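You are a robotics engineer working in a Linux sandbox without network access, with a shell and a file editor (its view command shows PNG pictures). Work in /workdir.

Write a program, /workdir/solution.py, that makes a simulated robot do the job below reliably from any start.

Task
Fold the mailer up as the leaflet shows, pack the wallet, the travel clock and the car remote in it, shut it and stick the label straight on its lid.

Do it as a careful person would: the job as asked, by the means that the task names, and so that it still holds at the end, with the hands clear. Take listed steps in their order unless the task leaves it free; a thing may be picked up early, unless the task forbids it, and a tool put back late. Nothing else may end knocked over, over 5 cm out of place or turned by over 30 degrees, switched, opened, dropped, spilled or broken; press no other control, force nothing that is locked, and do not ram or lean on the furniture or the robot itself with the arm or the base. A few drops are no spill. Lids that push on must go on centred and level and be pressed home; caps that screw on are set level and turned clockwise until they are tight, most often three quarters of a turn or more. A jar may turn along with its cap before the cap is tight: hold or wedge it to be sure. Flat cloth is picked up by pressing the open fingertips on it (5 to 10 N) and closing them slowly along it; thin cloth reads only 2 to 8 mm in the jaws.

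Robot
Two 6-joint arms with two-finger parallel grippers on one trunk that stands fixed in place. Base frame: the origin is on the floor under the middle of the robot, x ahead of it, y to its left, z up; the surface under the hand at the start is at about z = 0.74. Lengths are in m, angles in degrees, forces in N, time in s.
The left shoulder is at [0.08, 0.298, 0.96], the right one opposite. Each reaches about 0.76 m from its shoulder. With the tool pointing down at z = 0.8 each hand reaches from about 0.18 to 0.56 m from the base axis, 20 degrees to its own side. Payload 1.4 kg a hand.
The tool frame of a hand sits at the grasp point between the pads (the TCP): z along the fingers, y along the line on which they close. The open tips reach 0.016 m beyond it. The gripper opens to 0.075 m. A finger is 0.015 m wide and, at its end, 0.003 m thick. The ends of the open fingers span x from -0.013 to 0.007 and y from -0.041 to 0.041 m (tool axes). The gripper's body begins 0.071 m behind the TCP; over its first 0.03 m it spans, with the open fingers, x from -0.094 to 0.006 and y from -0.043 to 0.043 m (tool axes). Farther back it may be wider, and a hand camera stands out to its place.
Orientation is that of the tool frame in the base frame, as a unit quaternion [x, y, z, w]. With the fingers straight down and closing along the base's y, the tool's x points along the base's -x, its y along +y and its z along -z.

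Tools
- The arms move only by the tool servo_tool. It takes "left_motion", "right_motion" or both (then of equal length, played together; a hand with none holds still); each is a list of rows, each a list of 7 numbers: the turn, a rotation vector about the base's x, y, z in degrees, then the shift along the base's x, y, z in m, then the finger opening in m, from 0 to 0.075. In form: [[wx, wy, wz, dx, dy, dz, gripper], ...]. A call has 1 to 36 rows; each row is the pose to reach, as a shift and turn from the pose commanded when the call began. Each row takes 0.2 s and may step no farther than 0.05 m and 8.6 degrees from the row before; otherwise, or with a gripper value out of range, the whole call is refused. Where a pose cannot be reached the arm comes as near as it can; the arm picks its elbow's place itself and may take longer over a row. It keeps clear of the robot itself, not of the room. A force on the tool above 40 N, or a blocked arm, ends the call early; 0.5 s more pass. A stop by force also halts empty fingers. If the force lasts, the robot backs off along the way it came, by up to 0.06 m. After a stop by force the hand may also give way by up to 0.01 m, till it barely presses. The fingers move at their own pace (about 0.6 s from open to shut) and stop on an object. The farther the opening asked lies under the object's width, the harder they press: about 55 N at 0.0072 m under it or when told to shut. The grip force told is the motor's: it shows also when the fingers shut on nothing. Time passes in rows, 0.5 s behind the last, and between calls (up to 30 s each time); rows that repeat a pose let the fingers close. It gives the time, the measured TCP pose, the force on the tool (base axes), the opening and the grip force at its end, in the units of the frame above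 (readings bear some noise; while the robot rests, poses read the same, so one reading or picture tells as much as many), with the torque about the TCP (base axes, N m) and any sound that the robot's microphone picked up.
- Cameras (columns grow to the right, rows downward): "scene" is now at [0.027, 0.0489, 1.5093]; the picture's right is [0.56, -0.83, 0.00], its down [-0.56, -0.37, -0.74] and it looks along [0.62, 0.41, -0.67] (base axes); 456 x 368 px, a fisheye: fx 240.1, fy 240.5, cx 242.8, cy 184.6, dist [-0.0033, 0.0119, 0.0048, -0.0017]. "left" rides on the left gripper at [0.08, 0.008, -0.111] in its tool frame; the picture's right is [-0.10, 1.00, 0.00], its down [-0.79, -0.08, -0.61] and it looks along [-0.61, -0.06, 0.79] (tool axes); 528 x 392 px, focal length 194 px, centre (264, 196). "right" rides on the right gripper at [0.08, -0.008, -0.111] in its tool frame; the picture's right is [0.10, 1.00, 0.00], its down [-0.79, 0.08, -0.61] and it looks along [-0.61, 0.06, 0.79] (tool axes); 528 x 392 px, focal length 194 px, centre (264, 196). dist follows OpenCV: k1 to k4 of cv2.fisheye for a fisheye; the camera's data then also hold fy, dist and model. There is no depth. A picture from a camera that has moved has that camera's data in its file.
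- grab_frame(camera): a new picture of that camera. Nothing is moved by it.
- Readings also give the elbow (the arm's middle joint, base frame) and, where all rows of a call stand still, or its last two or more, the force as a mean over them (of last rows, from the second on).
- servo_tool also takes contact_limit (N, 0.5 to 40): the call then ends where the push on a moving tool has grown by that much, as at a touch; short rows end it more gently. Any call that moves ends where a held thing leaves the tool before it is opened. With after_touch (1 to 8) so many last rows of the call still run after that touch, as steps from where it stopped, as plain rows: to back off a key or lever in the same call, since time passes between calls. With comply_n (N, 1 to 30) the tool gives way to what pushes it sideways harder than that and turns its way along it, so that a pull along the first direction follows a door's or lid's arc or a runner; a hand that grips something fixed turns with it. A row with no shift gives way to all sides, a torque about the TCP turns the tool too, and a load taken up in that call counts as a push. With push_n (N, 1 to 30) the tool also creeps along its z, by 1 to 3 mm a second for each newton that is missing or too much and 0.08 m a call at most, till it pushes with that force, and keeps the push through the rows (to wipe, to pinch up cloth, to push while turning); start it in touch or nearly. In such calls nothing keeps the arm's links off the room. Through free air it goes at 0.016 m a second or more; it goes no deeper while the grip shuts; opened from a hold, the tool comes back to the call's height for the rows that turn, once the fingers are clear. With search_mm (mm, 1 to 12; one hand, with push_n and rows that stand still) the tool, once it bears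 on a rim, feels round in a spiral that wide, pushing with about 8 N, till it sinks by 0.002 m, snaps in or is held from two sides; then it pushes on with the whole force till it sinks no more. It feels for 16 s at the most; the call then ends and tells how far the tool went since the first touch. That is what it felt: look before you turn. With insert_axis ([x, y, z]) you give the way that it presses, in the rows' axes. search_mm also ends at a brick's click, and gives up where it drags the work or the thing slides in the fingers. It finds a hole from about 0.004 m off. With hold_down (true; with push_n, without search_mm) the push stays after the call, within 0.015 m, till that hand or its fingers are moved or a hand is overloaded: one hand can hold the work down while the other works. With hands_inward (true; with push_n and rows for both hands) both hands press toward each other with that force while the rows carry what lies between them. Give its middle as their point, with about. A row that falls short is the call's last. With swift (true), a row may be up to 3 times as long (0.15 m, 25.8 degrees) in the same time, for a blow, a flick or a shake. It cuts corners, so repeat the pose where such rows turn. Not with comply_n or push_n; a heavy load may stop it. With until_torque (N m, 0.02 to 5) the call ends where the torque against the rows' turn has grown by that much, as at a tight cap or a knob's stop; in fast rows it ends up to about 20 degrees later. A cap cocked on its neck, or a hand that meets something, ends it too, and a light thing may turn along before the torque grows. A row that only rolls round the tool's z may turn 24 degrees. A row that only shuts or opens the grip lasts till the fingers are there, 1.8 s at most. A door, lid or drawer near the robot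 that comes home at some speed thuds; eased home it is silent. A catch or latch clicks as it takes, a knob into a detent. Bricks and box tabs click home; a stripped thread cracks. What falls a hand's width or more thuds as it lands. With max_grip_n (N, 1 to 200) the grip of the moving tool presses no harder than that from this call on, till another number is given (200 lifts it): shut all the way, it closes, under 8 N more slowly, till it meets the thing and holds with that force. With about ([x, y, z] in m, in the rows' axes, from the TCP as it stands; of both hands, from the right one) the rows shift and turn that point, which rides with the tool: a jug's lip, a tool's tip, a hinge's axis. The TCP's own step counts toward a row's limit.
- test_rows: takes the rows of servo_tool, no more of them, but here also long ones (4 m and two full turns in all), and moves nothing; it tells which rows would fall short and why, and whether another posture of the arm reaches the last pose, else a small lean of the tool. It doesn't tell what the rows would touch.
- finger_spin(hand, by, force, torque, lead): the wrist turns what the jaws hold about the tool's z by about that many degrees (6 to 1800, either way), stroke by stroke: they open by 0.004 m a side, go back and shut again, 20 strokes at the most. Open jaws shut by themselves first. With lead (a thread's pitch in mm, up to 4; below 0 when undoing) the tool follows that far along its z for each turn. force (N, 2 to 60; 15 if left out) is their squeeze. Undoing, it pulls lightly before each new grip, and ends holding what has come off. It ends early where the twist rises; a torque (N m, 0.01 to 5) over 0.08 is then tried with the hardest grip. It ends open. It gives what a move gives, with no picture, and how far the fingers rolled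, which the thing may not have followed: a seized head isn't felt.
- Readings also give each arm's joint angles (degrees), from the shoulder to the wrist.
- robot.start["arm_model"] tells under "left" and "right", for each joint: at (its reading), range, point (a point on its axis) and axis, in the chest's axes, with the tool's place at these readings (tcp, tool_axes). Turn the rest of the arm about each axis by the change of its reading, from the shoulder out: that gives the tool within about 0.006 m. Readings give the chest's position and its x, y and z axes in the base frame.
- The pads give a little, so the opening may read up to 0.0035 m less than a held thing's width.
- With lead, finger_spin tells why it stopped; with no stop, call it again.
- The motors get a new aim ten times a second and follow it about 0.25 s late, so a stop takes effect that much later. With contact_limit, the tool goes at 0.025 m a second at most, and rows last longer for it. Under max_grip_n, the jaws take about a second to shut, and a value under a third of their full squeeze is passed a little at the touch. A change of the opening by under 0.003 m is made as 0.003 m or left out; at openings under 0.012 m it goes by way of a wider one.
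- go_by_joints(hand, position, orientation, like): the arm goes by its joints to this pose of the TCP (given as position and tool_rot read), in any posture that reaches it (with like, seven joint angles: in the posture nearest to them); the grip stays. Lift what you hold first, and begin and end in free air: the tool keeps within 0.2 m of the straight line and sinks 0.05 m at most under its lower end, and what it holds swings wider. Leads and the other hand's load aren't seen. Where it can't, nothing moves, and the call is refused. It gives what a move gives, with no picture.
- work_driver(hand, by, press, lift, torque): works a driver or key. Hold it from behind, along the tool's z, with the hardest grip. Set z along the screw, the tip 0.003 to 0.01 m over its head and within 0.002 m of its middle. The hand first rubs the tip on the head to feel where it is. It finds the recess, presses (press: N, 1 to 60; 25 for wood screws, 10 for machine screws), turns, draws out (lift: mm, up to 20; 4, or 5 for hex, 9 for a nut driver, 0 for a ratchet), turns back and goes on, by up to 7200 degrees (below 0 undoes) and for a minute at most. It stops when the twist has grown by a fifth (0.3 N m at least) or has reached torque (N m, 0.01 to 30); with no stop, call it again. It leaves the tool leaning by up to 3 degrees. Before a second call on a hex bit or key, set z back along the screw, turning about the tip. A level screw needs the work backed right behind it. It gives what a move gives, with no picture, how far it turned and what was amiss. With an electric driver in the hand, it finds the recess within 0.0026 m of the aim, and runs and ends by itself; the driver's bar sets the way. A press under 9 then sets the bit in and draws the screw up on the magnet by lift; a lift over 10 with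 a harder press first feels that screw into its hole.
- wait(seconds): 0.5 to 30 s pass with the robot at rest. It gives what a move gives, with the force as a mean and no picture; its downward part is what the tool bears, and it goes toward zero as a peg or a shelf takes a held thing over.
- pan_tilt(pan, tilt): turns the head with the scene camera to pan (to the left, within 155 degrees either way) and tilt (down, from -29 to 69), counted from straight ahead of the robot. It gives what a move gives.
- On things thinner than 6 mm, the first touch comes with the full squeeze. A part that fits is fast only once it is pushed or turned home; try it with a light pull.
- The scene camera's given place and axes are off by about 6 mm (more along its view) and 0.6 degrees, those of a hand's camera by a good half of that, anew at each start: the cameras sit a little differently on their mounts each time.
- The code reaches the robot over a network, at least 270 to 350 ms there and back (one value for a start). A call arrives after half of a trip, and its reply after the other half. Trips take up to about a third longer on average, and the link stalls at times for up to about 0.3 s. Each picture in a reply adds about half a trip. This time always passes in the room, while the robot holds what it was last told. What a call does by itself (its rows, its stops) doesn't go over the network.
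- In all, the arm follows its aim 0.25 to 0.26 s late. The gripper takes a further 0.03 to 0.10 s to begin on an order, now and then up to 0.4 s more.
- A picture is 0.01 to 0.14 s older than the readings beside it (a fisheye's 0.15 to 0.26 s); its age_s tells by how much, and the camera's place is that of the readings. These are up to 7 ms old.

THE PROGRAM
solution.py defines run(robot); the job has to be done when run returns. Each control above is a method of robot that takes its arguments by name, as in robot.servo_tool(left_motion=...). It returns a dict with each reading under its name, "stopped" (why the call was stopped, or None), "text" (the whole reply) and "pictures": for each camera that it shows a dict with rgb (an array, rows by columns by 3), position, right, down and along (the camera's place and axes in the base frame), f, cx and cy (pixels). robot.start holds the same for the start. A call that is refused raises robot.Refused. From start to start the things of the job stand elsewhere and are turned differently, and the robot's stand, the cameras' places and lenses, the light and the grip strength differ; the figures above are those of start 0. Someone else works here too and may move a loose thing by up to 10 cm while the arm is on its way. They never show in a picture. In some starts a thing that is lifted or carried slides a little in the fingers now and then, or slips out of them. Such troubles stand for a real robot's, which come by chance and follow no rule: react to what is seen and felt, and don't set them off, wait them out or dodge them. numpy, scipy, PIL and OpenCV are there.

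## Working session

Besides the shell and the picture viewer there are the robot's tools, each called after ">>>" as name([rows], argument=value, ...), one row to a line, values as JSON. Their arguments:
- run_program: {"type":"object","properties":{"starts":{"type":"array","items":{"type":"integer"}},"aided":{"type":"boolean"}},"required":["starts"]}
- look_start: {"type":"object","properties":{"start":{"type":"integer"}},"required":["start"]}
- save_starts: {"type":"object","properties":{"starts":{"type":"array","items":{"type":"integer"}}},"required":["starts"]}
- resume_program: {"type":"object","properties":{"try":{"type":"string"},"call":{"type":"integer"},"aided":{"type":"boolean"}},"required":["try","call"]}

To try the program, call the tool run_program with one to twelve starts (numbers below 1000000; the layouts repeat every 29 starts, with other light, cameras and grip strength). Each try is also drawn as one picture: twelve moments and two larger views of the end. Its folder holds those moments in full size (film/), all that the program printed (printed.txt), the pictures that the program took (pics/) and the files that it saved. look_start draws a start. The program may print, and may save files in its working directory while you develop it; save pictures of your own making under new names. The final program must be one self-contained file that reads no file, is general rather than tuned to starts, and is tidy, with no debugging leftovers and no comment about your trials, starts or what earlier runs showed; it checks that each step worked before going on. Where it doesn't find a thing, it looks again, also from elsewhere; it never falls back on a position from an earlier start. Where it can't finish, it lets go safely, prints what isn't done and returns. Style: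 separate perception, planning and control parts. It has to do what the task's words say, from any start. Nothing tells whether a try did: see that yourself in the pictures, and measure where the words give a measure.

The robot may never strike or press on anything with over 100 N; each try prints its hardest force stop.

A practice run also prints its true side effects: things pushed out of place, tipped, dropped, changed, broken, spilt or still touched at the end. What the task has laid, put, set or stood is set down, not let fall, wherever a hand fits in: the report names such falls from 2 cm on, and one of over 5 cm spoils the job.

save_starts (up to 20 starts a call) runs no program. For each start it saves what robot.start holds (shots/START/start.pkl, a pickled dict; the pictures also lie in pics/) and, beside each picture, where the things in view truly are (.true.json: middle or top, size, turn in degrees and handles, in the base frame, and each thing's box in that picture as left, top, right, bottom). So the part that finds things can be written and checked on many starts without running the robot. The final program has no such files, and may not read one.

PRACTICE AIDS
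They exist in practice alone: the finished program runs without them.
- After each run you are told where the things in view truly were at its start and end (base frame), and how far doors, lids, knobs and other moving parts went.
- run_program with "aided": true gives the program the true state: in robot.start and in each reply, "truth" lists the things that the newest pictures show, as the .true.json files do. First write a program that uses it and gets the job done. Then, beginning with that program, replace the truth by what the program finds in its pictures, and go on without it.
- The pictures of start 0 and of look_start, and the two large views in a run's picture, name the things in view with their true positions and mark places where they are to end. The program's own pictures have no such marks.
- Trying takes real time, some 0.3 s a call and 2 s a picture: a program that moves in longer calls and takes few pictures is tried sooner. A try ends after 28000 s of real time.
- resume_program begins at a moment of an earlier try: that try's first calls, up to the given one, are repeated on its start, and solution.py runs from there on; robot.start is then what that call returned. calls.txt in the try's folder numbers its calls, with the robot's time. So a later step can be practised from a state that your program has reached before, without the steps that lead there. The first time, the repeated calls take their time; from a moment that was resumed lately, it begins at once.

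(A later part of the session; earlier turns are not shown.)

View /workdir/v/s.png

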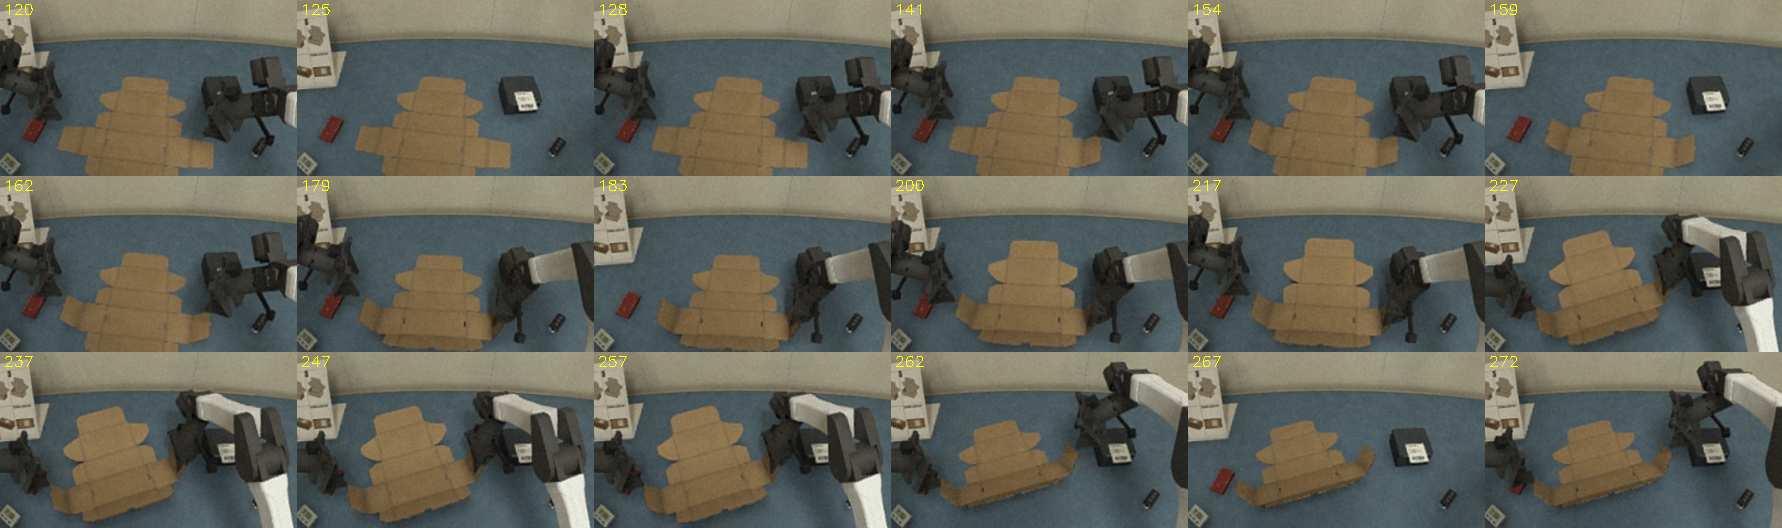

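```bash
cd /workdir; cp solution.py final_v131.py; cp -r src src_v131; cat src/2_perception.py
```

```text
# ======================================================================================================================
# Perception
# ======================================================================================================================

class Picture:
    """A picture with its camera's place and its pixels sorted by colour, measured against the table's own."""

    def __init__(self, shot, axes, origin, arms, tint=None):
        self.axes, self.origin = axes, origin
        self.focal = np.array([shot['f'], shot.get('fy', shot['f'])])
        self.fisheye = shot['dist'] if shot.get('model') == 'fisheye' else None
        self.centre = np.array([shot['cx'], shot['cy']]) - 0.5
        self.rgb = cv2.GaussianBlur(np.asarray(shot['rgb'], np.float32), (0, 0), 0.7)
        log = np.log(self.rgb + 5)
        warm, red, light = log[..., 0] - log[..., 2], log[..., 0] - log[..., 1], log.mean(2)
        if tint is None:
            lit = light > np.log(35)
            bluest = lit & (np.abs(warm - np.percentile(warm[lit], 4)) < 0.1)
            tint = np.median(warm[bluest]), np.median(red[bluest])
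        self.tint = tint
        warm, red = warm - tint[0], red - tint[1]
        table = warm < 0.14
        light = light - np.median(light[table & (light > np.log(35))] if table.mean() > 0.03 else light)
        table &= light > -0.9
        card = (warm > 0.55) & (red > 0.2) & (red < 0.62)
        seen = ~self.hidden_by(*arms)
        grey = seen & ~table & (warm < 0.55)
        self.layers = {'table': table, 'card': card, 'ground': table | card, 'thing': seen & ~table & ~card,
                       'red': seen & (red > 0.62), 'pale': grey & (light > -0.15), 'dark': grey & (light < -0.25),
                       'white': grey & (light > 0.1)}
        self.layers['not card'] = seen & ~card
        self.layers['not white'] = ~self.layers['white'] & (light < 0.35) & seen

    def project(self, points):
        local = (points - self.origin) @ self.axes
        if self.fisheye is None:
            return self.centre + self.focal * local[..., :2] / np.maximum(local[..., 2:], 5)
        off = np.linalg.norm(local[..., :2], axis=-1, keepdims=True) + 1e-9
        angle = np.arctan2(off, local[..., 2:])
        bent = angle * np.polyval([*self.fisheye[::-1], 1], angle ** 2)
        return self.centre + self.focal * local[..., :2] * bent / off

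    def paint(self, clouds):
        """The mask of the pixels that convex clouds of points cover."""
        mask = np.zeros(self.rgb.shape[:2], np.uint8)
        for cloud in clouds:
            cloud = cloud[(cloud - self.origin) @ self.axes[:, 2] > 15]
            if len(cloud) > 2:
                cv2.fillConvexPoly(mask, cv2.convexHull((16 * self.project(cloud)).astype(np.int32)), 1, shift=4)
        return mask > 0

    def cover(self, shape):
        return self.paint(np.vstack([solid.corners, solid.points[::3]]) @ R.T + t for solid, R, t in shape)

    def hidden_by(self, middles, radii):
        apart = np.linalg.norm(middles - self.origin, axis=1) > radii + 35
        ball = unit(np.array([v for v in itertools.product((-1, 0, 1), repeat=3) if any(v)], float))
        margins = np.where(radii > 40, 28, 3)       # the elbow's housing stands out from the upper arm
        return self.paint(middles[apart, None] + (radii + margins)[apart, None, None] * ball)

    def read(self, mask, pixels):
        """A mask's values at pixels; False outside the picture."""
        u, v = np.moveaxis(np.round(pixels).astype(int), -1, 0)
        height, width = mask.shape
        return (u >= 0) & (u < width) & (v >= 0) & (v < height) & mask[v.clip(0, height - 1), u.clip(0, width - 1)]

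    def silhouette(self, shape):
        """The points on a shape's outline in this picture: their solid, place in it, pixel and outward normal."""
        found = []
        for number, (solid, R, t) in enumerate(shape):
            eye = (self.origin - t) @ R
            across = unit(np.cross(solid.starts - eye, solid.tangents))
            heights = (solid.corners - eye) @ across.T
            sense = (heights.max(0) < 0.01).astype(int) - (heights.min(0) > -0.01)
            chosen = sense[solid.edge_of] != 0
            edges, local = solid.edge_of[chosen], solid.points[chosen]
            if solid.half[2] <= BOARD / 2:      # a board's cut edge is dark: the edge that shows is its near face's
                local[:, 2] = solid.middle[2] + np.copysign(solid.half[2], eye[2])
            found.append((np.full(len(edges), number), local, local @ R.T + t, solid.tangents[edges] @ R.T,
                          (sense[:, None] * across)[edges] @ R.T))
        owners, local, points, tangents, outward = map(np.concatenate, zip(*found))
        pixels = self.project(points)
        normals = unit(self.project(points + 0.2 * tangents) - pixels)[:, ::-1] * [1, -1]
        normals *= np.sign(((self.project(points + 0.2 * outward) - pixels) * normals).sum(1, keepdims=True))
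        clear = ~self.cover(shape)
        free = self.read(clear, pixels + 2.8 * normals) & self.read(clear, pixels + 4.5 * normals)
        free &= (points - self.origin) @ self.axes[:, 2] > 30
        return owners[free], local[free], pixels[free], normals[free]

    def find_edges(self, pixels, normals, radius, inside, outside):
        """Where along each normal one layer gives way to another: whether it does, and how many pixels out."""
        steps = np.arange(-radius - 3, radius + 3.1, 0.5)
        track = pixels[:, None] + steps[:, None] * normals[:, None]
        colours = np.stack([map_coordinates(self.rgb[..., c], [track[..., 1], track[..., 0]], order=1)
                            for c in range(3)], -1)
        change = np.linalg.norm(colours[:, 7:-3] - colours[:, 3:-7], axis=-1)
        peak = (change[:, 1:-1] >= change[:, :-2]) & (change[:, 1:-1] >= change[:, 2:])
        valid = self.read(self.layers[inside], track[:, 1:-11]) & self.read(self.layers[outside], track[:, 11:-1])
        strength = change[:, 1:-1] * peak * valid / (1 + (steps[6:-6] / (2 * radius)) ** 2)
        best, rows = strength.argmax(1), np.arange(len(pixels))
        before, at, after = (change[rows, best + k] for k in range(3))
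        fine = np.clip(0.25 * (before - after) / np.minimum(before - 2 * at + after, -1e-6), -0.25, 0.25)
        return strength[rows, best] > 8, steps[6:-6][best] + fine

    def support(self, shape, number):
        """How well the edges of one board of a shape show: each point that should be in view counts from -1 to 1."""
        solid, R, t = shape[number]
        eye = (self.origin - t) @ R - solid.middle
        if abs(eye[2]) < 0.25 * np.linalg.norm(eye) or np.linalg.norm(eye) > 450:
            return 0
        near = (solid.points[:, 2] > solid.middle[2]) == (eye[2] > 0)
        points, tangents = solid.points[near] @ R.T + t, solid.tangents[solid.edge_of[near]] @ R.T
        pixels = self.project(points)
        normals = unit(self.project(points + 0.2 * tangents) - pixels)[:, ::-1] * [1, -1]
        seen = np.all([self.read(self.layers['ground'], pixels + off * normals) for off in (-4, 4)], axis=0)
        for other, R, t in shape[:number] + shape[number + 1:]:
            start, ends = (self.origin - t) @ R, (points - t) @ R
            share = (start[2] - BOARD / 2) / (start[2] - ends[:, 2:] + 1e-9)
            seen &= (np.abs(share[:, 0] - 0.49) > 0.49) | (other.distance(start + share * (ends - start)) > 0)
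        track = pixels[:, None] + np.arange(-3, 4)[:, None] * normals[:, None]
        light = np.log(5 + map_coordinates(self.rgb[..., 0], [track[..., 1], track[..., 0]], order=1))
        return (np.clip(np.abs(light[:, 3:] - light[:, :-3]).max(1) / 0.08, 0, 2) - 1)[seen].sum()

    def shadow(self, points):
        """Where on the table's plane the camera sees points."""
        return (self.origin + (points - self.origin) * self.origin[2] / (self.origin[2] - points[:, 2:]))[:, :2]


PLAN_STEP = 4


def plan_grid(middle, half):
    xs, ys = (m + PLAN_STEP * np.arange(-(h // PLAN_STEP), h // PLAN_STEP + 1) for m, h in zip(middle, half))
    return np.stack(np.meshgrid(xs, ys, 0., indexing='ij'), -1)[:, :, 0]


def large_patches(mask, share, width):
    """The patches of a mask that are wider than so many cells and have a share of the largest one's area."""
    wide = cv2.morphologyEx(np.uint8(mask), cv2.MORPH_OPEN, np.ones((width, width)))
    _, patches, stats, _ = cv2.connectedComponentsWithStats(wide)
    areas = stats[1:, cv2.CC_STAT_AREA]
    return np.isin(patches, 1 + np.flatnonzero(areas >= share * areas.max(initial=0)))


def find_table(picture):
    """The rectangle round the table's colour."""
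    grid = plan_grid((600, 0), (480, 950))
    blue = large_patches(picture.read(picture.layers['table'], picture.project(grid)), 0.1, 7)
    if not blue.any():
        raise Trouble('the table is not in view')
    return cv2.boxPoints(cv2.minAreaRect(np.float32(grid[blue][:, :2]))).astype(float)


def find_leaflet(picture, world):
    """The upright block round the leaflet's pale patch that takes up least of the table."""
    grid = plan_grid((600, 0), (480, 950))
    on_table = world.inside_table(grid) > 20
    pale = large_patches(picture.read(picture.layers['pale'], picture.project(grid)) & on_table, 1, 3)
    if pale.sum() * PLAN_STEP ** 2 < 150 ** 2:
        return []
    blocks = []
    for yaw in range(0, 90, 2):
        patch, table = (to_local((0, 0, yaw), grid[cells])[:, :2] for cells in (pale, on_table))
        low, high = patch.min(0), patch.max(0)
        blocks.append((((table >= low) & (table <= high)).all(1).sum(), yaw, low[0], high[0], low[1], high[1]))
    _, yaw, *bounds = min(blocks)
    return alone(Solid(rectangle(*bounds), 0, 270, 50), rot(Z, yaw))


def match(picture, contrast, shape, guess, reach, yaws):
    """The pose near a guess at which a shape's shadow covers most of its colour and is ringed by the ground's.

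    contrast gives for points on the table 1 where they show the colour and -1 where they show the ground.
    """
    shadows = [[picture.shadow(corners_of([one])) for one in moved(shape, *frame([*guess[:2], yaw]))] for yaw in yaws]
    cloud = np.concatenate(sum(shadows, []))
    middle, half = (cloud.max(0) + cloud.min(0)) / 2, np.ptp(cloud, axis=0) / 2 + 24
    plan, patch = np.float32(contrast(plan_grid(middle, half + reach))), plan_grid(middle, half)
    best = (-np.inf, None)
    for yaw, shadow in zip(yaws, shadows):
        mask = np.zeros(patch.shape[:2], np.uint8)
        for points in shadow:
            cells = 16 * (points - patch[0, 0, :2])[:, ::-1] / PLAN_STEP
            cv2.fillConvexPoly(mask, cv2.convexHull(cells.astype(np.int32)), 1, shift=4)
        ring = cv2.dilate(mask, np.ones((9, 9))) - mask
        scores = cv2.matchTemplate(plan, np.float32(mask / mask.sum() - ring / ring.sum()) / 2, cv2.TM_CCORR)
        cell = np.unravel_index(scores.argmax(), scores.shape)
        if scores[cell] > best[0]:
            shift = PLAN_STEP * (cell - (np.array(scores.shape) - 1) / 2)
            shift *= 1 - corners_of(shape)[:, 2].mean() / picture.origin[2]     # a shadow moves farther than its thing
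            best = scores[cell], np.r_[guess[:2] + shift, yaw]
    return best


Fit = namedtuple('Fit', 'values covariance count share')


def fit(pictures, shape_of, start, spread, inside, outside, radii):
    """The values near a start for which a shape's outline lies on the edges in the pictures."""
    start = np.array(start, float)
    values, prior, nudge = start.copy(), np.diag(1 / np.square(spread, dtype=float)), 0.05
    for radius in radii:
        shape = shape_of(values)
        nudged = [[np.array(column) for column in list(zip(*shape_of(values + step)))[1:]]
                  for step in nudge * np.eye(len(start))]
        slopes, gaps, expected = [np.zeros((0, len(start)))], [np.zeros(0)], 0
        for picture in pictures:
            owners, local, pixels, normals = picture.silhouette(shape)
            if not len(owners):
                continue
            found, gap = picture.find_edges(pixels, normals, radius, inside, outside)
            shifts = [((picture.project(apply(R[owners], local) + t[owners]) - pixels) * normals).sum(1)
                      for R, t in nudged]
            slopes.append(np.stack(shifts, 1)[found] / nudge)
            gaps.append(gap[found])
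            expected += (picture.read(picture.layers[inside], pixels - 3 * normals)
                         | picture.read(picture.layers[outside], pixels - 3 * normals)).sum()
        slopes, gaps, step = np.concatenate(slopes), np.concatenate(gaps), np.zeros(len(start))
        for scale in radius * np.array([1, 0.5, 0.3, 0.2, 0.2]):
            weights = 1 / (1 + ((gaps - slopes @ step) / scale) ** 2)
            information = slopes.T @ (weights[:, None] * slopes) + prior
            step = np.linalg.solve(information, slopes.T @ (weights * gaps) + prior @ (start - values))
        values += step
    count = int((np.abs(gaps - slopes @ step) < 1.5).sum())
    return Fit(values, np.linalg.inv(information), count, count / max(expected, 1))


# How a thing looks: the layer of its colour, those on the two sides of its outline and the turn that it survives.
Look = namedtuple('Look', 'colour inside outside period')
LOOKS = {'mailer': Look('card', 'card', 'table', 360),
         'wallet': Look('red', 'thing', 'ground', 180),
         'clock': Look('pale', 'thing', 'ground', 180),
         'remote': Look('dark', 'thing', 'ground', 180),
         'label': Look('white', 'white', 'not white', 180)}
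GROUNDS = {'mailer': 'table', 'label': 'dark'}      # an item may lie on anything
Sighting = namedtuple('Sighting', 'camera motors axes origin weight placing')


class Calibration:
    """The errors of both arms and of the scene camera, worked out from sightings of the flat blank."""

    ARM_SPREAD = np.r_[0.7, 1, 1, 1.5, 1.5, 3, [0.25] * 3, [3.5] * 3, [0.5] * 3, [5] * 3]
    USUAL = -0.75 * np.isin(np.arange(42), (13, 31))           # both shoulders lean back a little
    SCENE_SPREAD = np.r_[[0.6] * 3, 6, 6, 9]
    HAND_NOISE, SCENE_NOISE = np.r_[[0.05] * 3, [0.3] * 3], np.r_[[0.01] * 3, [0.1] * 3]

    def __init__(self):
        self.errors = self.USUAL.copy()
        self.placings = []
        self.sightings = []

    def arm(self, side, errors=None):
        errors = self.errors if errors is None else errors
        return Arm(side, errors[:18] if side == RIGHT else errors[18:36])

    def scene(self, axes, origin, errors=None):
        errors = self.errors if errors is None else errors
        return axes @ rotation(errors[36:39]), origin + axes @ errors[39:42]

    def add(self, picture, camera, state):
        """Measures a camera's place from the blank. state holds the arm's motor angles or the scene camera's place."""
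        pose, origin = self.placings[-1], picture.origin
        blank = moved(mailer_shape({}), *frame(pose))

        def seen_from(shift):
            back = rotation(shift[:3]).T
            return moved(blank, back, origin - back @ (origin + shift[3:]))

        first = not any(s.camera == camera for s in self.sightings)
        radii = (8, 5, 3, 3) if camera == 'scene' else (40, 28, 18, 10, 5, 3, 3) if first else (24, 14, 8, 4, 3)
        found = fit([picture], seen_from, np.zeros(6), [4] * 3 + [15] * 3, 'card', 'table', radii)
        if found.count < 70 or found.share < 0.6:
            return False
        R, t = frame(pose)
        noise = self.SCENE_NOISE if camera == 'scene' else self.HAND_NOISE
        weight = np.linalg.cholesky(np.linalg.inv(0.5 * found.covariance + np.diag(noise ** 2))).T
        self.sightings.append(Sighting(camera, state, R.T @ rotation(found.values[:3]) @ picture.axes,
                                       R.T @ (origin + found.values[3:] - t), weight, len(self.placings) - 1))
        return True

    def misfits(self, values):
        """How far each sighting lies from what the errors and the blank's placings predict, in spreads."""
        placings, misfits = values[42:].reshape(-1, 3), np.zeros((len(self.sightings), 6))
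        for camera in {s.camera for s in self.sightings}:
            numbers = [n for n, s in enumerate(self.sightings) if s.camera == camera]
            _, states, axes, origins, weights, placing = zip(*(self.sightings[n] for n in numbers))
            if camera == 'scene':
                own_axes, own_origins = self.scene(*map(np.array, zip(*states)), values)
            else:
                arm = self.arm(camera, values)
                own_axes, own_origins = arm.camera(arm.from_motors(np.array(states)))
            R, t = frame(placings[list(placing)])
            gaps = np.hstack([turn_between(R @ np.array(axes), own_axes), own_origins - apply(R, origins) - t])
            misfits[numbers] = apply(np.array(weights), gaps)
        return misfits

    def solve(self):
        """Gauss-Newton steps in which sightings that fit badly count less."""
        values = np.r_[self.errors, np.ravel(self.placings)]
        usual = np.r_[self.USUAL, values[42:]]
        spreads = np.r_[self.ARM_SPREAD, self.ARM_SPREAD, self.SCENE_SPREAD, np.full(len(values) - 42, 100)]
        prior = np.diag(spreads ** -2)
        for _ in range(2):
            gaps = self.misfits(values).ravel()
            slopes = np.stack([self.misfits(values + 0.01 * e).ravel() - gaps for e in np.eye(len(values))], 1) / 0.01
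            weights = np.ones(len(gaps))
            for _ in range(6):
                step = np.linalg.solve(slopes.T @ (weights[:, None] * slopes) + prior,
                                       prior @ (usual - values) - slopes.T @ (weights * gaps))
                weights = np.repeat(1 / (1 + ((gaps + slopes @ step).reshape(-1, 6) ** 2).mean(1) / 9), 6)
            values = values + step
        self.errors, self.placings = values[:42], list(values[42:].reshape(-1, 3))


class Eyes:
    """Takes pictures and keeps the world up to date with them. A camera is 'scene' or a hand's side."""

    THIRDS = ((500, -500, 0), (500, 0, 0), (500, 500, 0))       # of the table

    def __init__(self, rig, world):
        self.rig, self.world = rig, world
        self.calibration = Calibration()
        self.tints = {}

    def take(self, camera):
        """A new picture, and the state of the camera from which its place was reckoned."""
        shot = self.rig.grab(camera)
        if camera == 'scene':
            u, _, v = np.linalg.svd(np.array([shot['right'], shot['down'], shot['along']]).T)
            state = u @ v, 1000 * np.array(shot['position']) - TABLE_TOP
            place = self.calibration.scene(*state)
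        else:
            hand = self.rig.hands[camera]
            state = hand.bent_motors()
            place = hand.arm.camera(hand.arm.from_motors(state))
        arms = [np.concatenate(parts) for parts in zip(*(hand.spheres() for hand in self.rig.hands.values()))]
        picture = Picture(shot, *place, arms, self.tints.get(camera))
        self.tints[camera] = picture.tint
        return picture, state

    def pictures(self, *cameras):
        return [self.take(camera)[0] for camera in cameras]

    def calibrate(self, camera):
        """Adds a sighting of the flat blank, if the camera sees enough of it."""
        picture, state = self.take(camera)
        if not self.calibration.add(picture, camera, state):
            return False
        self.calibration.solve()
        for side, hand in self.rig.hands.items():
            hand.arm = self.calibration.arm(side)
        self.world.poses['mailer'] = self.calibration.placings[-1]
        return True

    def search(self, name, picture, guesses=THIRDS, reach=(400, 260), turn=180, step=10, least=0.3, glossy=False):
        """The coarse pose of a thing near one of some guesses, or None. A glossy item may show any colour."""
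        world, look = self.world, LOOKS[name]
        if name in ITEM_SIZES:
            others = world.shapes(('feeder', 'label', *(ITEM_SIZES if glossy else ())), but=(name,))
            taken = picture.cover(others + world.leaflet + TRUNK_SLICES)
            layer = np.where(picture.layers['thing' if glossy else look.colour] & ~taken, 1, -1)
        else:
            layer = picture.layers[look.colour].astype(int) - picture.layers[GROUNDS[name]]
        shape, turn = world.shape(name, (0, 0, 0)), min(turn, look.period / 2)

        def contrast(grid):
            """Nothing counts off the table or along its ends, where the walls cast shadows."""
            pixels = picture.project(grid)
            clear = np.minimum(*(world.inside_table(grid + [0, y, 0]) for y in (-30, 30))) > 0
            return (picture.read(layer > 0, pixels).astype(int) - picture.read(layer < 0, pixels)) * clear

        def best_near(guess):
            _, pose = match(picture, contrast, shape, guess, reach, guess[2] + np.arange(-turn, turn + 1, step))
            return match(picture, contrast, shape, pose, (40, 40), pose[2] + step * np.arange(-1, 1.1, 0.25))

        score, pose = max(map(best_near, np.array(guesses, float)), key=lambda found: found[0])
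        return pose if score > least else None

    def find_feeder(self, picture):
        """The pose of the label on its feeder, which lies behind it, or None."""
        pose = self.search('label', picture)
        if pose is None:
            return None
        pose = max((pose + [0, 0, turn] for turn in (0, 90, 180, 270)),
                   key=lambda turned: picture.layers['thing'][picture.cover(self.world.shape('feeder', turned))].mean())
        return self.refine('label', [picture], pose).values

    def refine(self, name, pictures, guess, radii=(8, 5, 3), spread=(12, 12, 10)):
        look = LOOKS[name]
        return fit(pictures, lambda pose: self.world.shape(name, pose), guess, spread, look.inside, look.outside, radii)

    def scan_fold(self, pictures, name, angles):
        """Sets a fold to the angle at which the mailer covers most card and least table, and the panel's edges show."""
        R, t = frame(self.world.poses['mailer'])
        worth = [p.layers['card'].astype(float) - p.layers['table'] for p in pictures]
        sizes = [np.sum((p.origin - t) ** 2) / np.prod(p.focal) for p in pictures]
        scores = []
        for angle in angles:
            shape = moved(mailer_shape({**self.world.folds, name: angle}), R, t)
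            scores.append(sum(size * w[p.cover(shape)].sum() + 40 * p.support(shape, list(PANELS).index(name))
                              for p, w, size in zip(pictures, worth, sizes)))
        changes = np.abs(np.array(angles) - self.world.folds[name])
        self.world.folds[name] = float(angles[int(np.argmax(scores - 0.5 * changes))])

    def fit_mailer(self, pictures, loose, radii):
        """Fits the mailer's pose and its loose folds to the pictures."""
        world = self.world

        def shape_of(values):
            return moved(mailer_shape({**world.folds, **dict(zip(loose, values[3:]))}), *frame(values[:3]))

        start = np.r_[world.poses['mailer'], [world.folds[name] for name in loose]]
        return fit(pictures, shape_of, start, np.r_[8, 8, 4, [4] * len(loose)], 'card', 'not card', radii)

    def find_item(self, name, picture):
        pose = self.search(name, picture, least=0.35)
        if pose is None and set(ITEM_SIZES) - set(self.world.poses) == {name}:      # the last one is told by its shape
            pose = self.search(name, picture, least=0.42, glossy=True)
        return None if pose is None else self.refine(name, [picture], pose, (4, 3), (4, 4, 5)).values

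    def find_blank(self, picture):
        pose = self.search('mailer', picture)
        return None if pose is None else self.refine('mailer', [picture], pose).values

    def notice_shift(self):
        """Begins a new placing of the blank if it has been moved since the last."""
        picture, = self.pictures('scene')
        known = self.calibration.placings[-1]
        found = self.refine('mailer', [picture], known)
        pose = found.values if found.share > 0.6 else self.find_blank(picture)
        if pose is not None and np.linalg.norm(pose_change(known, pose) * [1, 1, 3]) > 8:
            self.calibration.placings.append(pose)

    def close_up(self, name, side):
        """Measures the pose of an item or the label with a hand's camera. Tells whether it is near where it was."""
        (picture,), known = self.pictures(side), self.world.poses[name]
        pose = self.search(name, picture, [known], (24, 24), 15, 5, 0.4, glossy=True)
        if pose is None and name in ITEM_SIZES:
            pose = self.search(name, picture, [known], (130, 130), 90, 5, 0.4)
        if pose is not None:
            self.world.poses[name] = self.refine(name, [picture], pose, (7, 4, 3), (5, 5, 5)).values
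        return pose is not None

    def sees_in_box(self, name):
        """Whether enough of an item's colour shows in the box's opening."""
        (picture,), pose = self.pictures('scene'), self.world.poses['mailer']
        opening, item = picture.cover(moved(OPENING, *frame(pose))), picture.cover(self.world.shape(name, pose))
        return picture.layers[LOOKS[name].colour][opening].sum() > 0.12 * item.sum()

    def find_stuck_label(self, pictures):
        """The pose of the label on the lid, or None."""
        box = self.world.poses['mailer']
        guess = np.r_[to_world(box, [LABEL_SPOT, 0, 0])[:2], box[2]]
        found = self.refine('label', pictures, self.refine('label', pictures[:1], guess).values, (5, 3))
        return found.values if found.count > 40 and found.share > 0.5 else None

    def track_mailer(self, pictures, scans, least):
        """Measures the mailer's pose and folds. scans gives the angles to try for folds that may have changed much."""
        world = self.world
        loose = [name for name in PANELS if name in scans or name in world.loose]
        pose, folds = world.poses['mailer'], dict(world.folds)
        for reach, turn in ((0, 0), (40, 10), (160, 40), (200, 180)):
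            guess = self.search('mailer', pictures[0], [pose], (reach, reach), turn, 5) if reach else pose
            if guess is None:
                continue
            world.poses['mailer'] = guess
            world.poses['mailer'] = self.fit_mailer(pictures, [], (12, 7, 4)).values
            for name, angles in scans.items():
                self.scan_fold(pictures, name, angles)
            found = self.fit_mailer(pictures, loose, (6, 4, 3))
            world.poses['mailer'] = found.values[:3]
            world.folds.update(zip(loose, found.values[3:]))
            if found.count > 100 and found.share > least:
                return True
            world.poses['mailer'] = pose
            world.folds.update(folds)
        return False
```

```bash
cd /workdir; sed -n 1,260p src/1_model.py; bash dev/mk.sh "upto=6,aid=False"
```

```text
"""Folds the mailer, packs the wallet, the clock and the remote in it, shuts it and sticks the label on its lid.

Lengths are in mm, angles in degrees and forces in N. The world frame is the base frame raised to the table top, and
a pose on the table is (x, y, yaw). The mailer's own frame lies under the middle of its base, with x along its length
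to the right and y toward the lid.

The parts of this file: models, perception, planning, control and the job itself.
"""
import contextlib
import copy
import itertools
import re
from collections import namedtuple
from functools import partial

import cv2
import numpy as np
from scipy.ndimage import map_coordinates
from scipy.sparse.csgraph import dijkstra
from scipy.spatial.distance import cdist
from scipy.spatial.transform import Rotation

X, Y, Z = 0, 1, 2
RIGHT, LEFT = 1, -1
SIDES = (RIGHT, LEFT)
NAME = {RIGHT: 'right', LEFT: 'left'}
TABLE_TOP = np.array([0., 0., 740.])


class Trouble(Exception):
    """A step did not work."""


# ======================================================================================================================
# Models
# ======================================================================================================================

def rot(axis, angle):
    """Rotation matrices about a coordinate axis."""
    cos, sin = cs(angle)
    i, j = (axis + 1) % 3, (axis + 2) % 3
    R = np.zeros(np.shape(angle) + (3, 3))
    R[..., axis, axis] = 1
    R[..., i, i] = R[..., j, j] = cos
    R[..., j, i], R[..., i, j] = sin, -sin
    return R


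def cs(angle):
    return np.array([np.cos(np.radians(angle)), np.sin(np.radians(angle))])


def bearing(x, y):
    return np.degrees(np.arctan2(y, x))


def wrap(angle):
    return (angle + 180) % 360 - 180


def ramp(x, xs, ys):
    return float(np.interp(x, xs, ys))


def unit(v):
    return v / (np.linalg.norm(v, axis=-1, keepdims=True) + 1e-12)


def rotation(vector):
    return Rotation.from_rotvec(np.radians(vector)).as_matrix()


def turn_between(start, end):
    """The rotation vector that takes one set of axes to another."""
    return np.degrees(Rotation.from_matrix(end @ np.swapaxes(start, -1, -2)).as_rotvec())


def apply(R, v):
    return (R @ np.asarray(v, float)[..., None])[..., 0]


def frame(pose):
    """Axes and origin of poses on the table."""
    pose = np.asarray(pose, float)
    return rot(Z, pose[..., 2]), pose * [1, 1, 0]


def to_world(pose, points):
    R, t = frame(pose)
    return np.asarray(points, float) @ np.swapaxes(R, -1, -2) + (t if t.ndim == 1 else t[..., None, :])


def to_local(pose, points):
    R, t = frame(pose)
    return (np.asarray(points, float) - t) @ R


class Arm:
    """One arm's kinematics. The errors are the joints' offsets and the camera's and the shoulder's turn and shift."""

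    JOINTS = (((0, 0, 0), Z), ((20, 0, 0), Y), ((0, 0, 264), Y), ((-60, 0, 245), Y), ((0, 0, 74), X), ((0, 0, 0), Z))
    TOOL = np.array([44.3, 0, 166.2])
    LOW, HIGH = np.array([-148, -88, 14, -88, -88, -118]), np.array([148, 118, 175, 88, 88, 118])
    WEIGHTS = 9.81 * np.array([1.47, 0.98, 0.47, 0.4, 0.7])
    SAG = np.array([0, 0.05, 0.05, 0.48, 1.1, 1.1])            # degrees per N m, beyond the motors' readings
    GIVE = SAG + np.degrees(1 / np.array([80, 80, 80, 16, 11.5, 11]))
    CAMERA_TURN = {LEFT: (-28.47, -31.35, 91.76), RIGHT: (-30.6, -27.71, 81.09)}

    # The body as spheres (x, y, z, radius): of one finger, of the hand and of the links by their number.
    FINGER = np.array([(0, 1, 9, 8), (-6, 2, -3, 11), (-2, 4, -20, 12), (-19, 4, -20, 13), (-2, 7, -38, 14),
                       (-22, 7, -38, 14), (-42, 7, -41, 14), (-4, 12, -53, 16), (-30, 12, -53, 16),
                       (-58, 12, -53, 16), (-84, 12, -54, 15)], float)
    HAND = np.array([(x, y, -73, 19) for x in (-80, -55, -30, -5) for y in (-28, 0, 28)]
                    + [(-44, 0, z, 31) for z in (-100, -125, -150, -175)] + [(-82, 0, -96, 18), (83, 0, -116, 24)]
                    + [(x, 0, -116, 10) for x in (0, 16, 32, 48)], float)
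    LINKS = {1: np.array([(0, 0, z, 45) for z in range(44, 265, 55)], float),
             2: np.array([(-60, 0, z, 36) for z in range(0, 246, 35)], float),
             3: np.array([(0, -15, 0, 38), (0, 15, 0, 38), (-35, 0, 30, 28), (-35, 0, 74, 32), (-58, 0, 74, 32),
                          (-80, 0, 74, 32)], float)}

    def __init__(self, side, errors=np.zeros(18)):
        self.side, self.offsets = side, errors[:6]
        self.camera_axes = rotation(errors[6:9]) @ rotation(self.CAMERA_TURN[side])
        self.camera_place = [80, -8 * side, -111] + errors[9:12]
        self.base_axes = rotation(errors[12:15])
        self.base = [60, -300 * side, 220] + errors[15:]
        self.caution = 0                    # how much farther than its shape demands it is to keep from the trunk

    def links(self, q):
        """Axes and origin of each link, and last of the tool."""
        R, p, links = self.base_axes, self.base + np.zeros(q.shape[:-1] + (3,)), []
        for j, (offset, axis) in enumerate(self.JOINTS):
            p = p + apply(R, offset)
            R = R @ rot(axis, q[..., j])
            links.append((R, p))
        return links + [(R, p + apply(R, self.TOOL))]

    def tool(self, q):
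        return self.links(q)[-1]

    def camera(self, q):
        R, p = self.tool(q)
        return R @ self.camera_axes, p + apply(R, self.camera_place)

    def solve(self, R, p):
        """Joint angles for poses of the tool, or for the nearest ones where they are too far."""
        wrist = (p - apply(R, self.TOOL) - self.base) @ self.base_axes
        swing = bearing(wrist[..., 0], wrist[..., 1])
        M = rot(Z, -swing) @ self.base_axes.T @ R
        pitch = bearing(M[..., 2, 2], M[..., 0, 2]) % 360
        ahead = np.hypot(wrist[..., 0], wrist[..., 1]) - 20 - 74 * cs(pitch)[1]
        up = wrist[..., 2] - 74 * cs(pitch)[0]
        upper, fore = 264, np.hypot(60, 245)
        span = np.minimum(np.hypot(ahead, up), upper + fore - 1)
        bend = np.degrees(np.arccos(np.clip((span ** 2 - upper ** 2 - fore ** 2) / (2 * upper * fore), -1, 1)))
        shoulder = bearing(up, ahead) - bearing(upper + fore * cs(bend)[0], fore * cs(bend)[1])
        elbow = bend + bearing(245, 60)
        side_bend = -np.degrees(np.arcsin(np.clip(M[..., 1, 2], -1, 1)))
        roll = bearing(M[..., 1, 1], M[..., 1, 0])
        return np.stack([swing, shoulder, elbow, pitch - shoulder - elbow, side_bend, roll], -1)

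    def slack(self, q):
        """How far the joints are from their ends, and the arm from full stretch at 3 mm to the degree."""
        reserve = 516 * (1 - cs((q[..., 2] - bearing(245, 60)) / 2)[0]) - 2
        return np.minimum(np.minimum(q - self.LOW, self.HIGH - q).min(-1), reserve / 3)

    def torques(self, links, point, force):
        """The joints' torques (N m) that go with a force at a point of the last link."""
        return np.stack([(np.cross(point - p, force) / 1000 * R[..., axis]).sum(-1)
                         for (R, p), (_, axis) in zip(links, self.JOINTS)], -1)

    def sag(self, q):
        """How far the arm's weight bends the links."""
        links = self.links(q)
        p = [origin for _, origin in links]
        middles = [(p[1] + p[2]) / 2, (p[2] + p[3]) / 2, (p[3] + p[4]) / 2, p[4], p[4] + apply(links[5][0], (5, 0, 80))]
        return self.SAG * sum(self.torques(links, middle, (0, 0, -weight)) * (np.arange(6) <= j + 1)
                              for j, (middle, weight) in enumerate(zip(middles, self.WEIGHTS)))

    def from_motors(self, motors):
        return motors + self.offsets + self.sag(motors)

    def to_motors(self, q):
        return q - self.offsets - self.sag(q - self.offsets)

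    def spheres(self, q, grip, load=np.zeros((0, 4))):
        """Middles and radii of the spheres that cover the arm and what it holds."""
        links = self.links(q)
        finger = self.FINGER + [0, grip / 2, 0, 0]
        groups = [(links[j], balls) for j, balls in self.LINKS.items()]
        groups.append((links[-1], np.vstack([self.HAND, finger, finger * [1, -1, 1, 1], load])))
        middles = [balls[:, :3] @ np.swapaxes(R, -1, -2) + p[..., None, :] for (R, p), balls in groups]
        return np.concatenate(middles, -2), np.concatenate([balls[:, 3] for _, balls in groups])

    def own_room(self, middles, radii):
        """How far the hand keeps from its own upper arm and shoulder, given the arm's spheres."""
        upper, first = len(self.LINKS[1]), sum(map(len, self.LINKS.values()))
        hand = middles[..., first:, :]
        to_upper = (np.linalg.norm(hand[..., None, :] - middles[..., None, :upper, :], axis=-1) - radii[:upper]).min(-1)
        to_shoulder = np.linalg.norm(hand - self.base + [0, 0, 10], axis=-1) - 64
        return (np.minimum(to_upper, to_shoulder) - radii[first:] - 4).min(-1)


class Solid:
    """A convex prism with points along its edges. A shape is a list of (solid, axes, origin)."""

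    def __init__(self, outline, bottom, top, spacing=5):
        count = len(outline)
        self.outline = np.array(outline, float)
        self.corners = np.array([(x, y, z) for z in (top, bottom) for x, y in outline], float)
        low, high = self.corners.min(0), self.corners.max(0)
        self.middle, self.half = (low + high) / 2, (high - low) / 2
        ends = [(base + i, base + (i + 1) % count) for base in (0, count) for i in range(count)]
        ends += [(i, i + count) for i in range(count) if top - bottom > 2 * spacing]
        self.starts, finishes = self.corners[np.array(ends).T]
        self.tangents = unit(finishes - self.starts)
        counts = (np.linalg.norm(finishes - self.starts, axis=1) / spacing).astype(int)
        self.edge_of = np.repeat(np.arange(len(ends)), counts)
        along = np.concatenate([(np.arange(n) + 0.5) / max(n, 1) for n in counts])[:, None]
        self.points = self.starts[self.edge_of] * (1 - along) + finishes[self.edge_of] * along

    def distance(self, points):
        """Signed distance of points in the solid's frame from the box around it."""
        beyond = np.abs(points - self.middle) - self.half
        return np.linalg.norm(np.maximum(beyond, 0), axis=-1) + np.minimum(beyond.max(-1), 0)


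def rectangle(x0, x1, y0, y1):
    return [(x0, y0), (x1, y0), (x1, y1), (x0, y1)]


def block(width, length, height, bottom=0, spacing=5):
    return Solid(rectangle(-width / 2, width / 2, -length / 2, length / 2), bottom, bottom + height, spacing)


def moved(shape, R, t):
    return [(solid, R @ axes, R @ origin + t) for solid, axes, origin in shape]


def alone(solid, axes=np.eye(3), origin=(0, 0, 0)):
    return [(solid, axes, np.array(origin, float))]


def corners_of(shape):
    return np.concatenate([solid.corners @ R.T + t for solid, R, t in shape])


def edge_points(shape, every):
    return np.concatenate([solid.points[::every] @ R.T + t for solid, R, t in shape])


Panel = namedtuple('Panel', 'parent hinge axis sense solid')
BOARD = 3


def part(side, name):
    return f'{NAME[side]} {name}'


def mailer_panels():
```

>>> run_program(starts=[131], aided=true)

```text
start 131: the program ran to its end; ended at 581 s after 209 calls; force stops 0; side effects: none; picture: runs/133_start131/film.png
truly, at the start (base frame, m): mailer middle [0.346, 0.007, 0.741], turned -93.0 degrees; wallet middle [0.241, 0.212, 0.748], turned -102.0 degrees; mailer inside top [0.35, 0.007, 0.743], turned -93.0 degrees; travel clock middle [0.315, 0.443, 0.748], turned -124.0 degrees; car remote middle [0.22, -0.339, 0.748], turned 77.0 degrees; label middle [0.51, -0.266, 0.815], turned -85.0 degrees; mailer left wall top middle [0.355, 0.179, 0.741], turned to -0.0 degrees (shut 90.0, open 0.0); mailer right outer wall middle [0.34, -0.127, 0.741], turned to -0.0 degrees (shut 90.0, open 0.0); mailer right wall top middle [0.338, -0.166, 0.741], turned to -0.0 degrees (shut 90.0, open 0.0); mailer left inner wall middle [0.357, 0.217, 0.741], turned to -0.0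 degrees (shut 90.0, open 0.0); mailer left outer wall middle [0.353, 0.141, 0.741], turned to -0.0 degrees (shut 90.0, open 0.0); mailer right front ear middle [0.258, -0.105, 0.741], turned to -0.0 degrees (shut 90.0, open 0.0); mailer right inner wall middle [0.336, -0.204, 0.741], turned to -0.0 degrees (shut 90.0, open 0.0); mailer left front ear middle [0.269, 0.127, 0.741], turned to -0.0 degrees (shut 90.0, open 0.0); mailer left back ear middle [0.435, 0.119, 0.741], turned to 0.0 degrees (shut 90.0, open 0.0); mailer right back ear middle [0.423, -0.114, 0.741], turned to 0.0 degrees (shut 90.0, open 0.0)
truly, at the end (base frame, m): mailer middle [0.428, 0.081, 0.742], turned -74.0 degrees; wallet middle [0.427, 0.429, 0.748], turned -131.0 degrees; mailer inside top [0.432, 0.082, 0.744], turned -74.0 degrees; travel clock middle [0.315, 0.443, 0.748], turned -124.0 degrees; car remote middle [0.349, -0.421, 0.748], turned 126.0 degrees; label middle [0.51, -0.266, 0.815], turned -85.0 degrees; mailer left inner wall middle [0.374, 0.269, 0.77], turned to 55.7 degrees (shut 90.0, open 0.0); mailer left lid wing middle [0.458, 0.207, 0.859], turned to 0.2 degrees (shut 90.0, open 0.0); mailer left front ear middle [0.345, 0.178, 0.776], turned to -1.2 degrees (shut 90.0, open 0.0); mailer left outer wall middle [0.391, 0.21, 0.742], turned to -1.0 degrees (shut 90.0, open 0.0)
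truly, parts that move: mailer left wall top turns from 90 (shut) to 0 (open) degrees: -0 at the start, -0 to 14.7 on the way, 0.9 at the end; mailer right outer wall turns from 90 (shut) to 0 (open) degrees: -0 at the start, -2.5 to 4.5 on the way, -0.1 at the end; mailer right wall top turns from 90 (shut) to 0 (open) degrees: -0 at the start, -1.1 to 14.7 on the way, 0.4 at the end; mailer left inner wall turns from 90 (shut) to 0 (open) degrees: -0 at the start, -0 to 87.2 on the way, 55.7 at the end; mailer left outer wall turns from 90 (shut) to 0 (open) degrees: -0 at the start, -2.5 to 4 on the way, -1 at the end; mailer right front ear turns from 90 (shut) to 0 (open) degrees: -0 at the start, -9.9 to -0 on the way, -1.2 at the end; mailer right inner wall turns from 90 (shut) to 0 (open) degrees: -0 at the start, -0 to 87.8 on the way, 56.3 at the end; mailer left front ear turns from 90 (shut) to 0 (open) degrees: -0 at the start, -9.9 to -0 on the way, -1.2 at the end
OK 581
```

```bash
cd /workdir; cp final_v131.py solution.py; cut -c1-260 runs/133_start131/dev.txt; ls runs/133_start131; sed -n 260,346p src/1_model.py
```

```text
  2     2 == 0 find the things
  8    13 == 1 measure the arms
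 61   111 cal [0.1 1.6 0.9 1.3 0.9 0.6 0.9 3.7 1.5 0.6 0.8 1.1 1.2 2.  3.  1.3 1.6 0.1] [-0.  -0.  -0.   2.1  1.1 -0.5 -0.1  0.4 -0.  -3.3  2.7  5.3 -0.1 -0.7 -0.   2.7  0.8 -2.4 -0.   0.4 -0.   0.6  0.4  0.6 -0.1  0.  -0.   1.3  0.8 -0.6 -0.1 -1.  -0.  -2.1 -
 61   111 gauge [-5.6 -2.5  0. ]
 61   111 == 2 lay the blank straight
 62   111 > put_aside remote
 63   111 > raking remote
 65   127 close remote True 0.67 scene err [-2.1 -4.2 10.7] err [-1.9 -2.1  3.5]
 70   142 close remote True 0.8 scene err [-3.8 -5.   7.9] err [ 0.4  0.3 -0.4]
 72   150 > carry remote 1 [ 349. -430.    6.] w 32.9
 76   161 > put_aside wallet
 79   166 close wallet True 0.85 scene err [-1.   0.3 -0. ] err [-0.8 -0.5 -0.1]
 85   183 close wallet True 0.87 scene err [-1.   2.  -0.6] err [-0.4 -0.   0.3]
 87   190 > carry wallet -1 [418. 422.   7.] w 49.2
 91   202 > drag_stroke [340.   5. -93.] [380.  35. -98.]
 99   225 look [] [378.  33. -97.] moved [-2. -2.  1.] true  | est  | err [0.2 0.5 0.3]  sh 0.96 0.1s 
 99   225 places (0, 90) {'prise': (380, 35, -98), 'front': (380, 35, -98), 'back': (380, 35, -98), 'walls': (410, 75, -74), 'right': (380, 75, -82), 'left': (380, -5, -98), 'pack': (425, 35, -90), 'shut': (410, 35, -90)}
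 99   225 == 3 raise the inner walls
107   246 look [] [378.  33. -97.] moved [-0. -1. -0.] true  | est  | err [-1.2  0.9  0.1]  sh 0.96 0.1s 
118   285 look ['right inner'] [378.  33. -97.] moved [ 1. -1. -0.] true ri=47 | est  | err [0.1 0.1 0.3]  sh 0.96 0.1s 
129   324 look ['left inner'] [378.  33. -97.] moved [-0. -0. -0.] true li=48 ri=47 | est  | err [0.1 0.3 0.2]  sh 0.95 0.1s 
129   324 == 4 break the long creases
137   346 look [] [378.  33. -97.] moved [-0. -0. -0.] true li=48 ri=47 | est  | err [-0.6  1.   0.3]  sh 0.94 0.1s 
152   397 look ['front'] [376.  32. -95.] moved [-1. -2.  2.] true li=55 ri=74 | est fr=37 | err [0.9 0.3 0.1] ri=-5 sh 0.74 0.1s 
167   452 look ['back'] [385.  30. -95.] moved [ 8. -2. -0.] true li=56 ri=73 | est fr=34 ba=25 | err [ 0.5  1.7 -0.3] ri=-5 sh 0.85 0.2s 
177   480 look [] [422.  75. -73.] moved [12. -0.  1.] true li=56 ri=73 | est ba=26 fr=33 | err [ 0.1  1.4 -0.3]  sh 0.84 0.1s 
177   480 == 5 raise the long walls
181   500    trim [2.] > [-0.1] F 1.3>1.6 ri=72 rbe=-4 li=17 > ri=72 rbe=-5 li=17
187   521 look ['back'] [419.  73. -72.] moved [-3. -3.  1.] true li=56 ri=72 | est li=6 fr=32 ba=81 | err [ 0.6  1.3 -0.2]  sh 0.78 0.2s 
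193   542    trim [6.] > [2.7] F 3.5>8.0 rfe=-3 ri=72 lfe=-3 fr=137 ba=81 li=6 > rfe=-9 ri=72 lfe=-9 fr=141 ba=81 li=6
199   558 look ['front'] [429.  78. -75.] moved [ 9.  4. -3.] true li=56 ri=72 | est li=7 ba=80 fr=83 | err [-0.4  1.   0.1]  sh 0.84 0.2s 
204   568 look [] [422.  79. -74.] moved [-7. -0.  1.] true li=56 ri=56 | est li=8 fr=83 ba=79 | err [ 1.1 -0.2  0.2]  sh 0.88 0.1s 
204   568 > back_off
207   568 end lt=1 ro=-0 li=56 lo=-1 rfe=-1 ri=56 lfe=-1 lbe=-1 rbe=-1 lw=0 rw=0 [356.2 -16.8  75. ] -11 tilt 0 [0.815, 0.816]
209   581 END OK
calls.txt
ck0.pkl
ck1.pkl
ck2.pkl
ck3.pkl
ck4.pkl
ck5.pkl
cl107.pkl
cl118.pkl
cl129.pkl
cl137.pkl
cl152.pkl
cl167.pkl
cl177.pkl
cl187.pkl
cl199.pkl
cl204.pkl
cl99.pkl
dev.txt
film
film.png
log.bin
pics
printed.txt
solution.py
def mailer_panels():
    """The panels of the flat blank, each after the one on which it hinges."""
    def panel(parent, hinge, axis, sense, outline):
        return Panel(parent, np.array([*hinge, BOARD / 2]), axis, sense, Solid(outline, 0, BOARD))

    tuck = [(83, 215), (83, 260), (77, 274.5), (63, 280.5)]
    ear = np.array([(95, 52.5), (140.6, 57), (140.6, 102.5), (115.6, 117.2), (95, 118.7)])
    wing = np.array([(87, 123), (110, 128.2), (130.3, 142.2), (149.6, 163.5), (149.6, 186.9), (87, 209)])
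    inner = np.array([(176, -46.6), (246.2, -43.6), (246.2, 43.6), (176, 46.6)])
    panels = {'base': panel(None, (0, 0), X, 0, rectangle(-98, 98, -49, 49)),
              'front': panel('base', (0, -49), X, -1, rectangle(-95, 95, -120.7, -49)),
              'back': panel('base', (0, 49), X, 1, rectangle(-95, 95, 49, 120)),
              'lid': panel('back', (0, 120), X, 1, rectangle(-87, 87, 120, 215)),
              'tuck': panel('lid', (0, 215), X, 1, tuck + [(-x, y) for x, y in tuck[::-1]])}
    for side in SIDES:
        for name, parent, x, outline in (('front ear', 'front', 95, ear * [1, -1]),
                                         ('back ear', 'back', 95, ear),
                                         ('wing', 'lid', 87, wing),
                                         ('outer', 'base', 98, np.array(rectangle(98, 170, -50.9, 50.9))),
                                         ('top', part(side, 'outer'), 170, np.array(rectangle(170, 176, -47, 47))),
                                         ('inner', part(side, 'top'), 176, inner)):
            panels[part(side, name)] = panel(parent, (side * x, 0), Y, -side, outline * [side, 1])
    return panels


PANELS = mailer_panels()


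def panel_frames(folds):
    frames = {'base': (np.eye(3), np.zeros(3))}
    for name, panel in PANELS.items():
        if panel.parent:
            R, t = frames[panel.parent]
            fold = rot(panel.axis, panel.sense * folds.get(name, 0))
            frames[name] = R @ fold, R @ (panel.hinge - fold @ panel.hinge) + t
    return frames


def mailer_shape(folds):
    return [(PANELS[name].solid, R, t) for name, (R, t) in panel_frames(folds).items()]


ITEM_SIZES = {'wallet': (56, 92, 16), 'clock': (50, 72, 16), 'remote': (34, 68, 16)}
FEEDER_HEIGHT = 75
SHAPES = {**{name: alone(block(*size, spacing=3)) for name, size in ITEM_SIZES.items()},
          'feeder': alone(block(120, 118, FEEDER_HEIGHT), origin=(0, 48, 0)),
          'label': alone(block(62, 70, 0.3, FEEDER_HEIGHT, spacing=2))}
LABEL_SPOT = 15                             # how far to the right of the lid's middle the label goes
OPENING = alone(block(170, 84, 1, 72))
TRUNK = alone(Solid(rectangle(-150, 164, -450, 450), 55, 152, 500)) + alone(block(70, 70, 700, 150, 500))
TRUNK_SLICES = [(block(314, 100, 97, 55, 500), np.eye(3), np.array([7., y, 0])) for y in range(-400, 401, 100)]


class World:
    """What is known of the things: the table's outline, their poses and the mailer's folds."""

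    def __init__(self):
        self.table = np.array(rectangle(150, 900, -750, 750), float)
        self.leaflet = []
        self.poses = {}
        self.folds = {name: 0. for name in PANELS if name != 'base'}
        self.loose = set()                  # the folds that are creased and free to spring

    def shape(self, name, pose=None):
        shape = mailer_shape(self.folds) if name == 'mailer' else SHAPES[name]
        return moved(shape, *frame(self.poses[name] if pose is None else pose))

    def shapes(self, names, but=()):
        return sum((self.shape(name) for name in names if name in self.poses and name not in but), [])

    def furniture(self, but=()):
        """What is to stay untouched: the trunk, the room beyond the table's far sides, the feeder and the leaflet."""
        (_, right), (far, left) = self.table.min(0), self.table.max(0)
        wall = block(2000, 2000, 1000, spacing=2000)
        walls = [(wall, np.eye(3), np.array([x, y, 0.]))
                 for x, y in ((far + 1020, 0), (0, left + 1020), (0, right - 1020))]
        return TRUNK + walls + self.leaflet + self.shapes(('feeder', 'label'), but)

    def obstacles(self, but=()):
        return self.furniture() + self.shapes(('mailer', *ITEM_SIZES), but)

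    def inside_table(self, points):
        """How far points lie within the table's outline."""
        along = unit(np.roll(self.table, -1, 0) - self.table)
        inward = along[:, ::-1] * [-1, 1]
        inward *= np.sign(((self.table.mean(0) - self.table) * inward).sum(1))[:, None]
        return (np.asarray(points)[..., :2] @ inward.T - (self.table * inward).sum(1)).min(-1)
```

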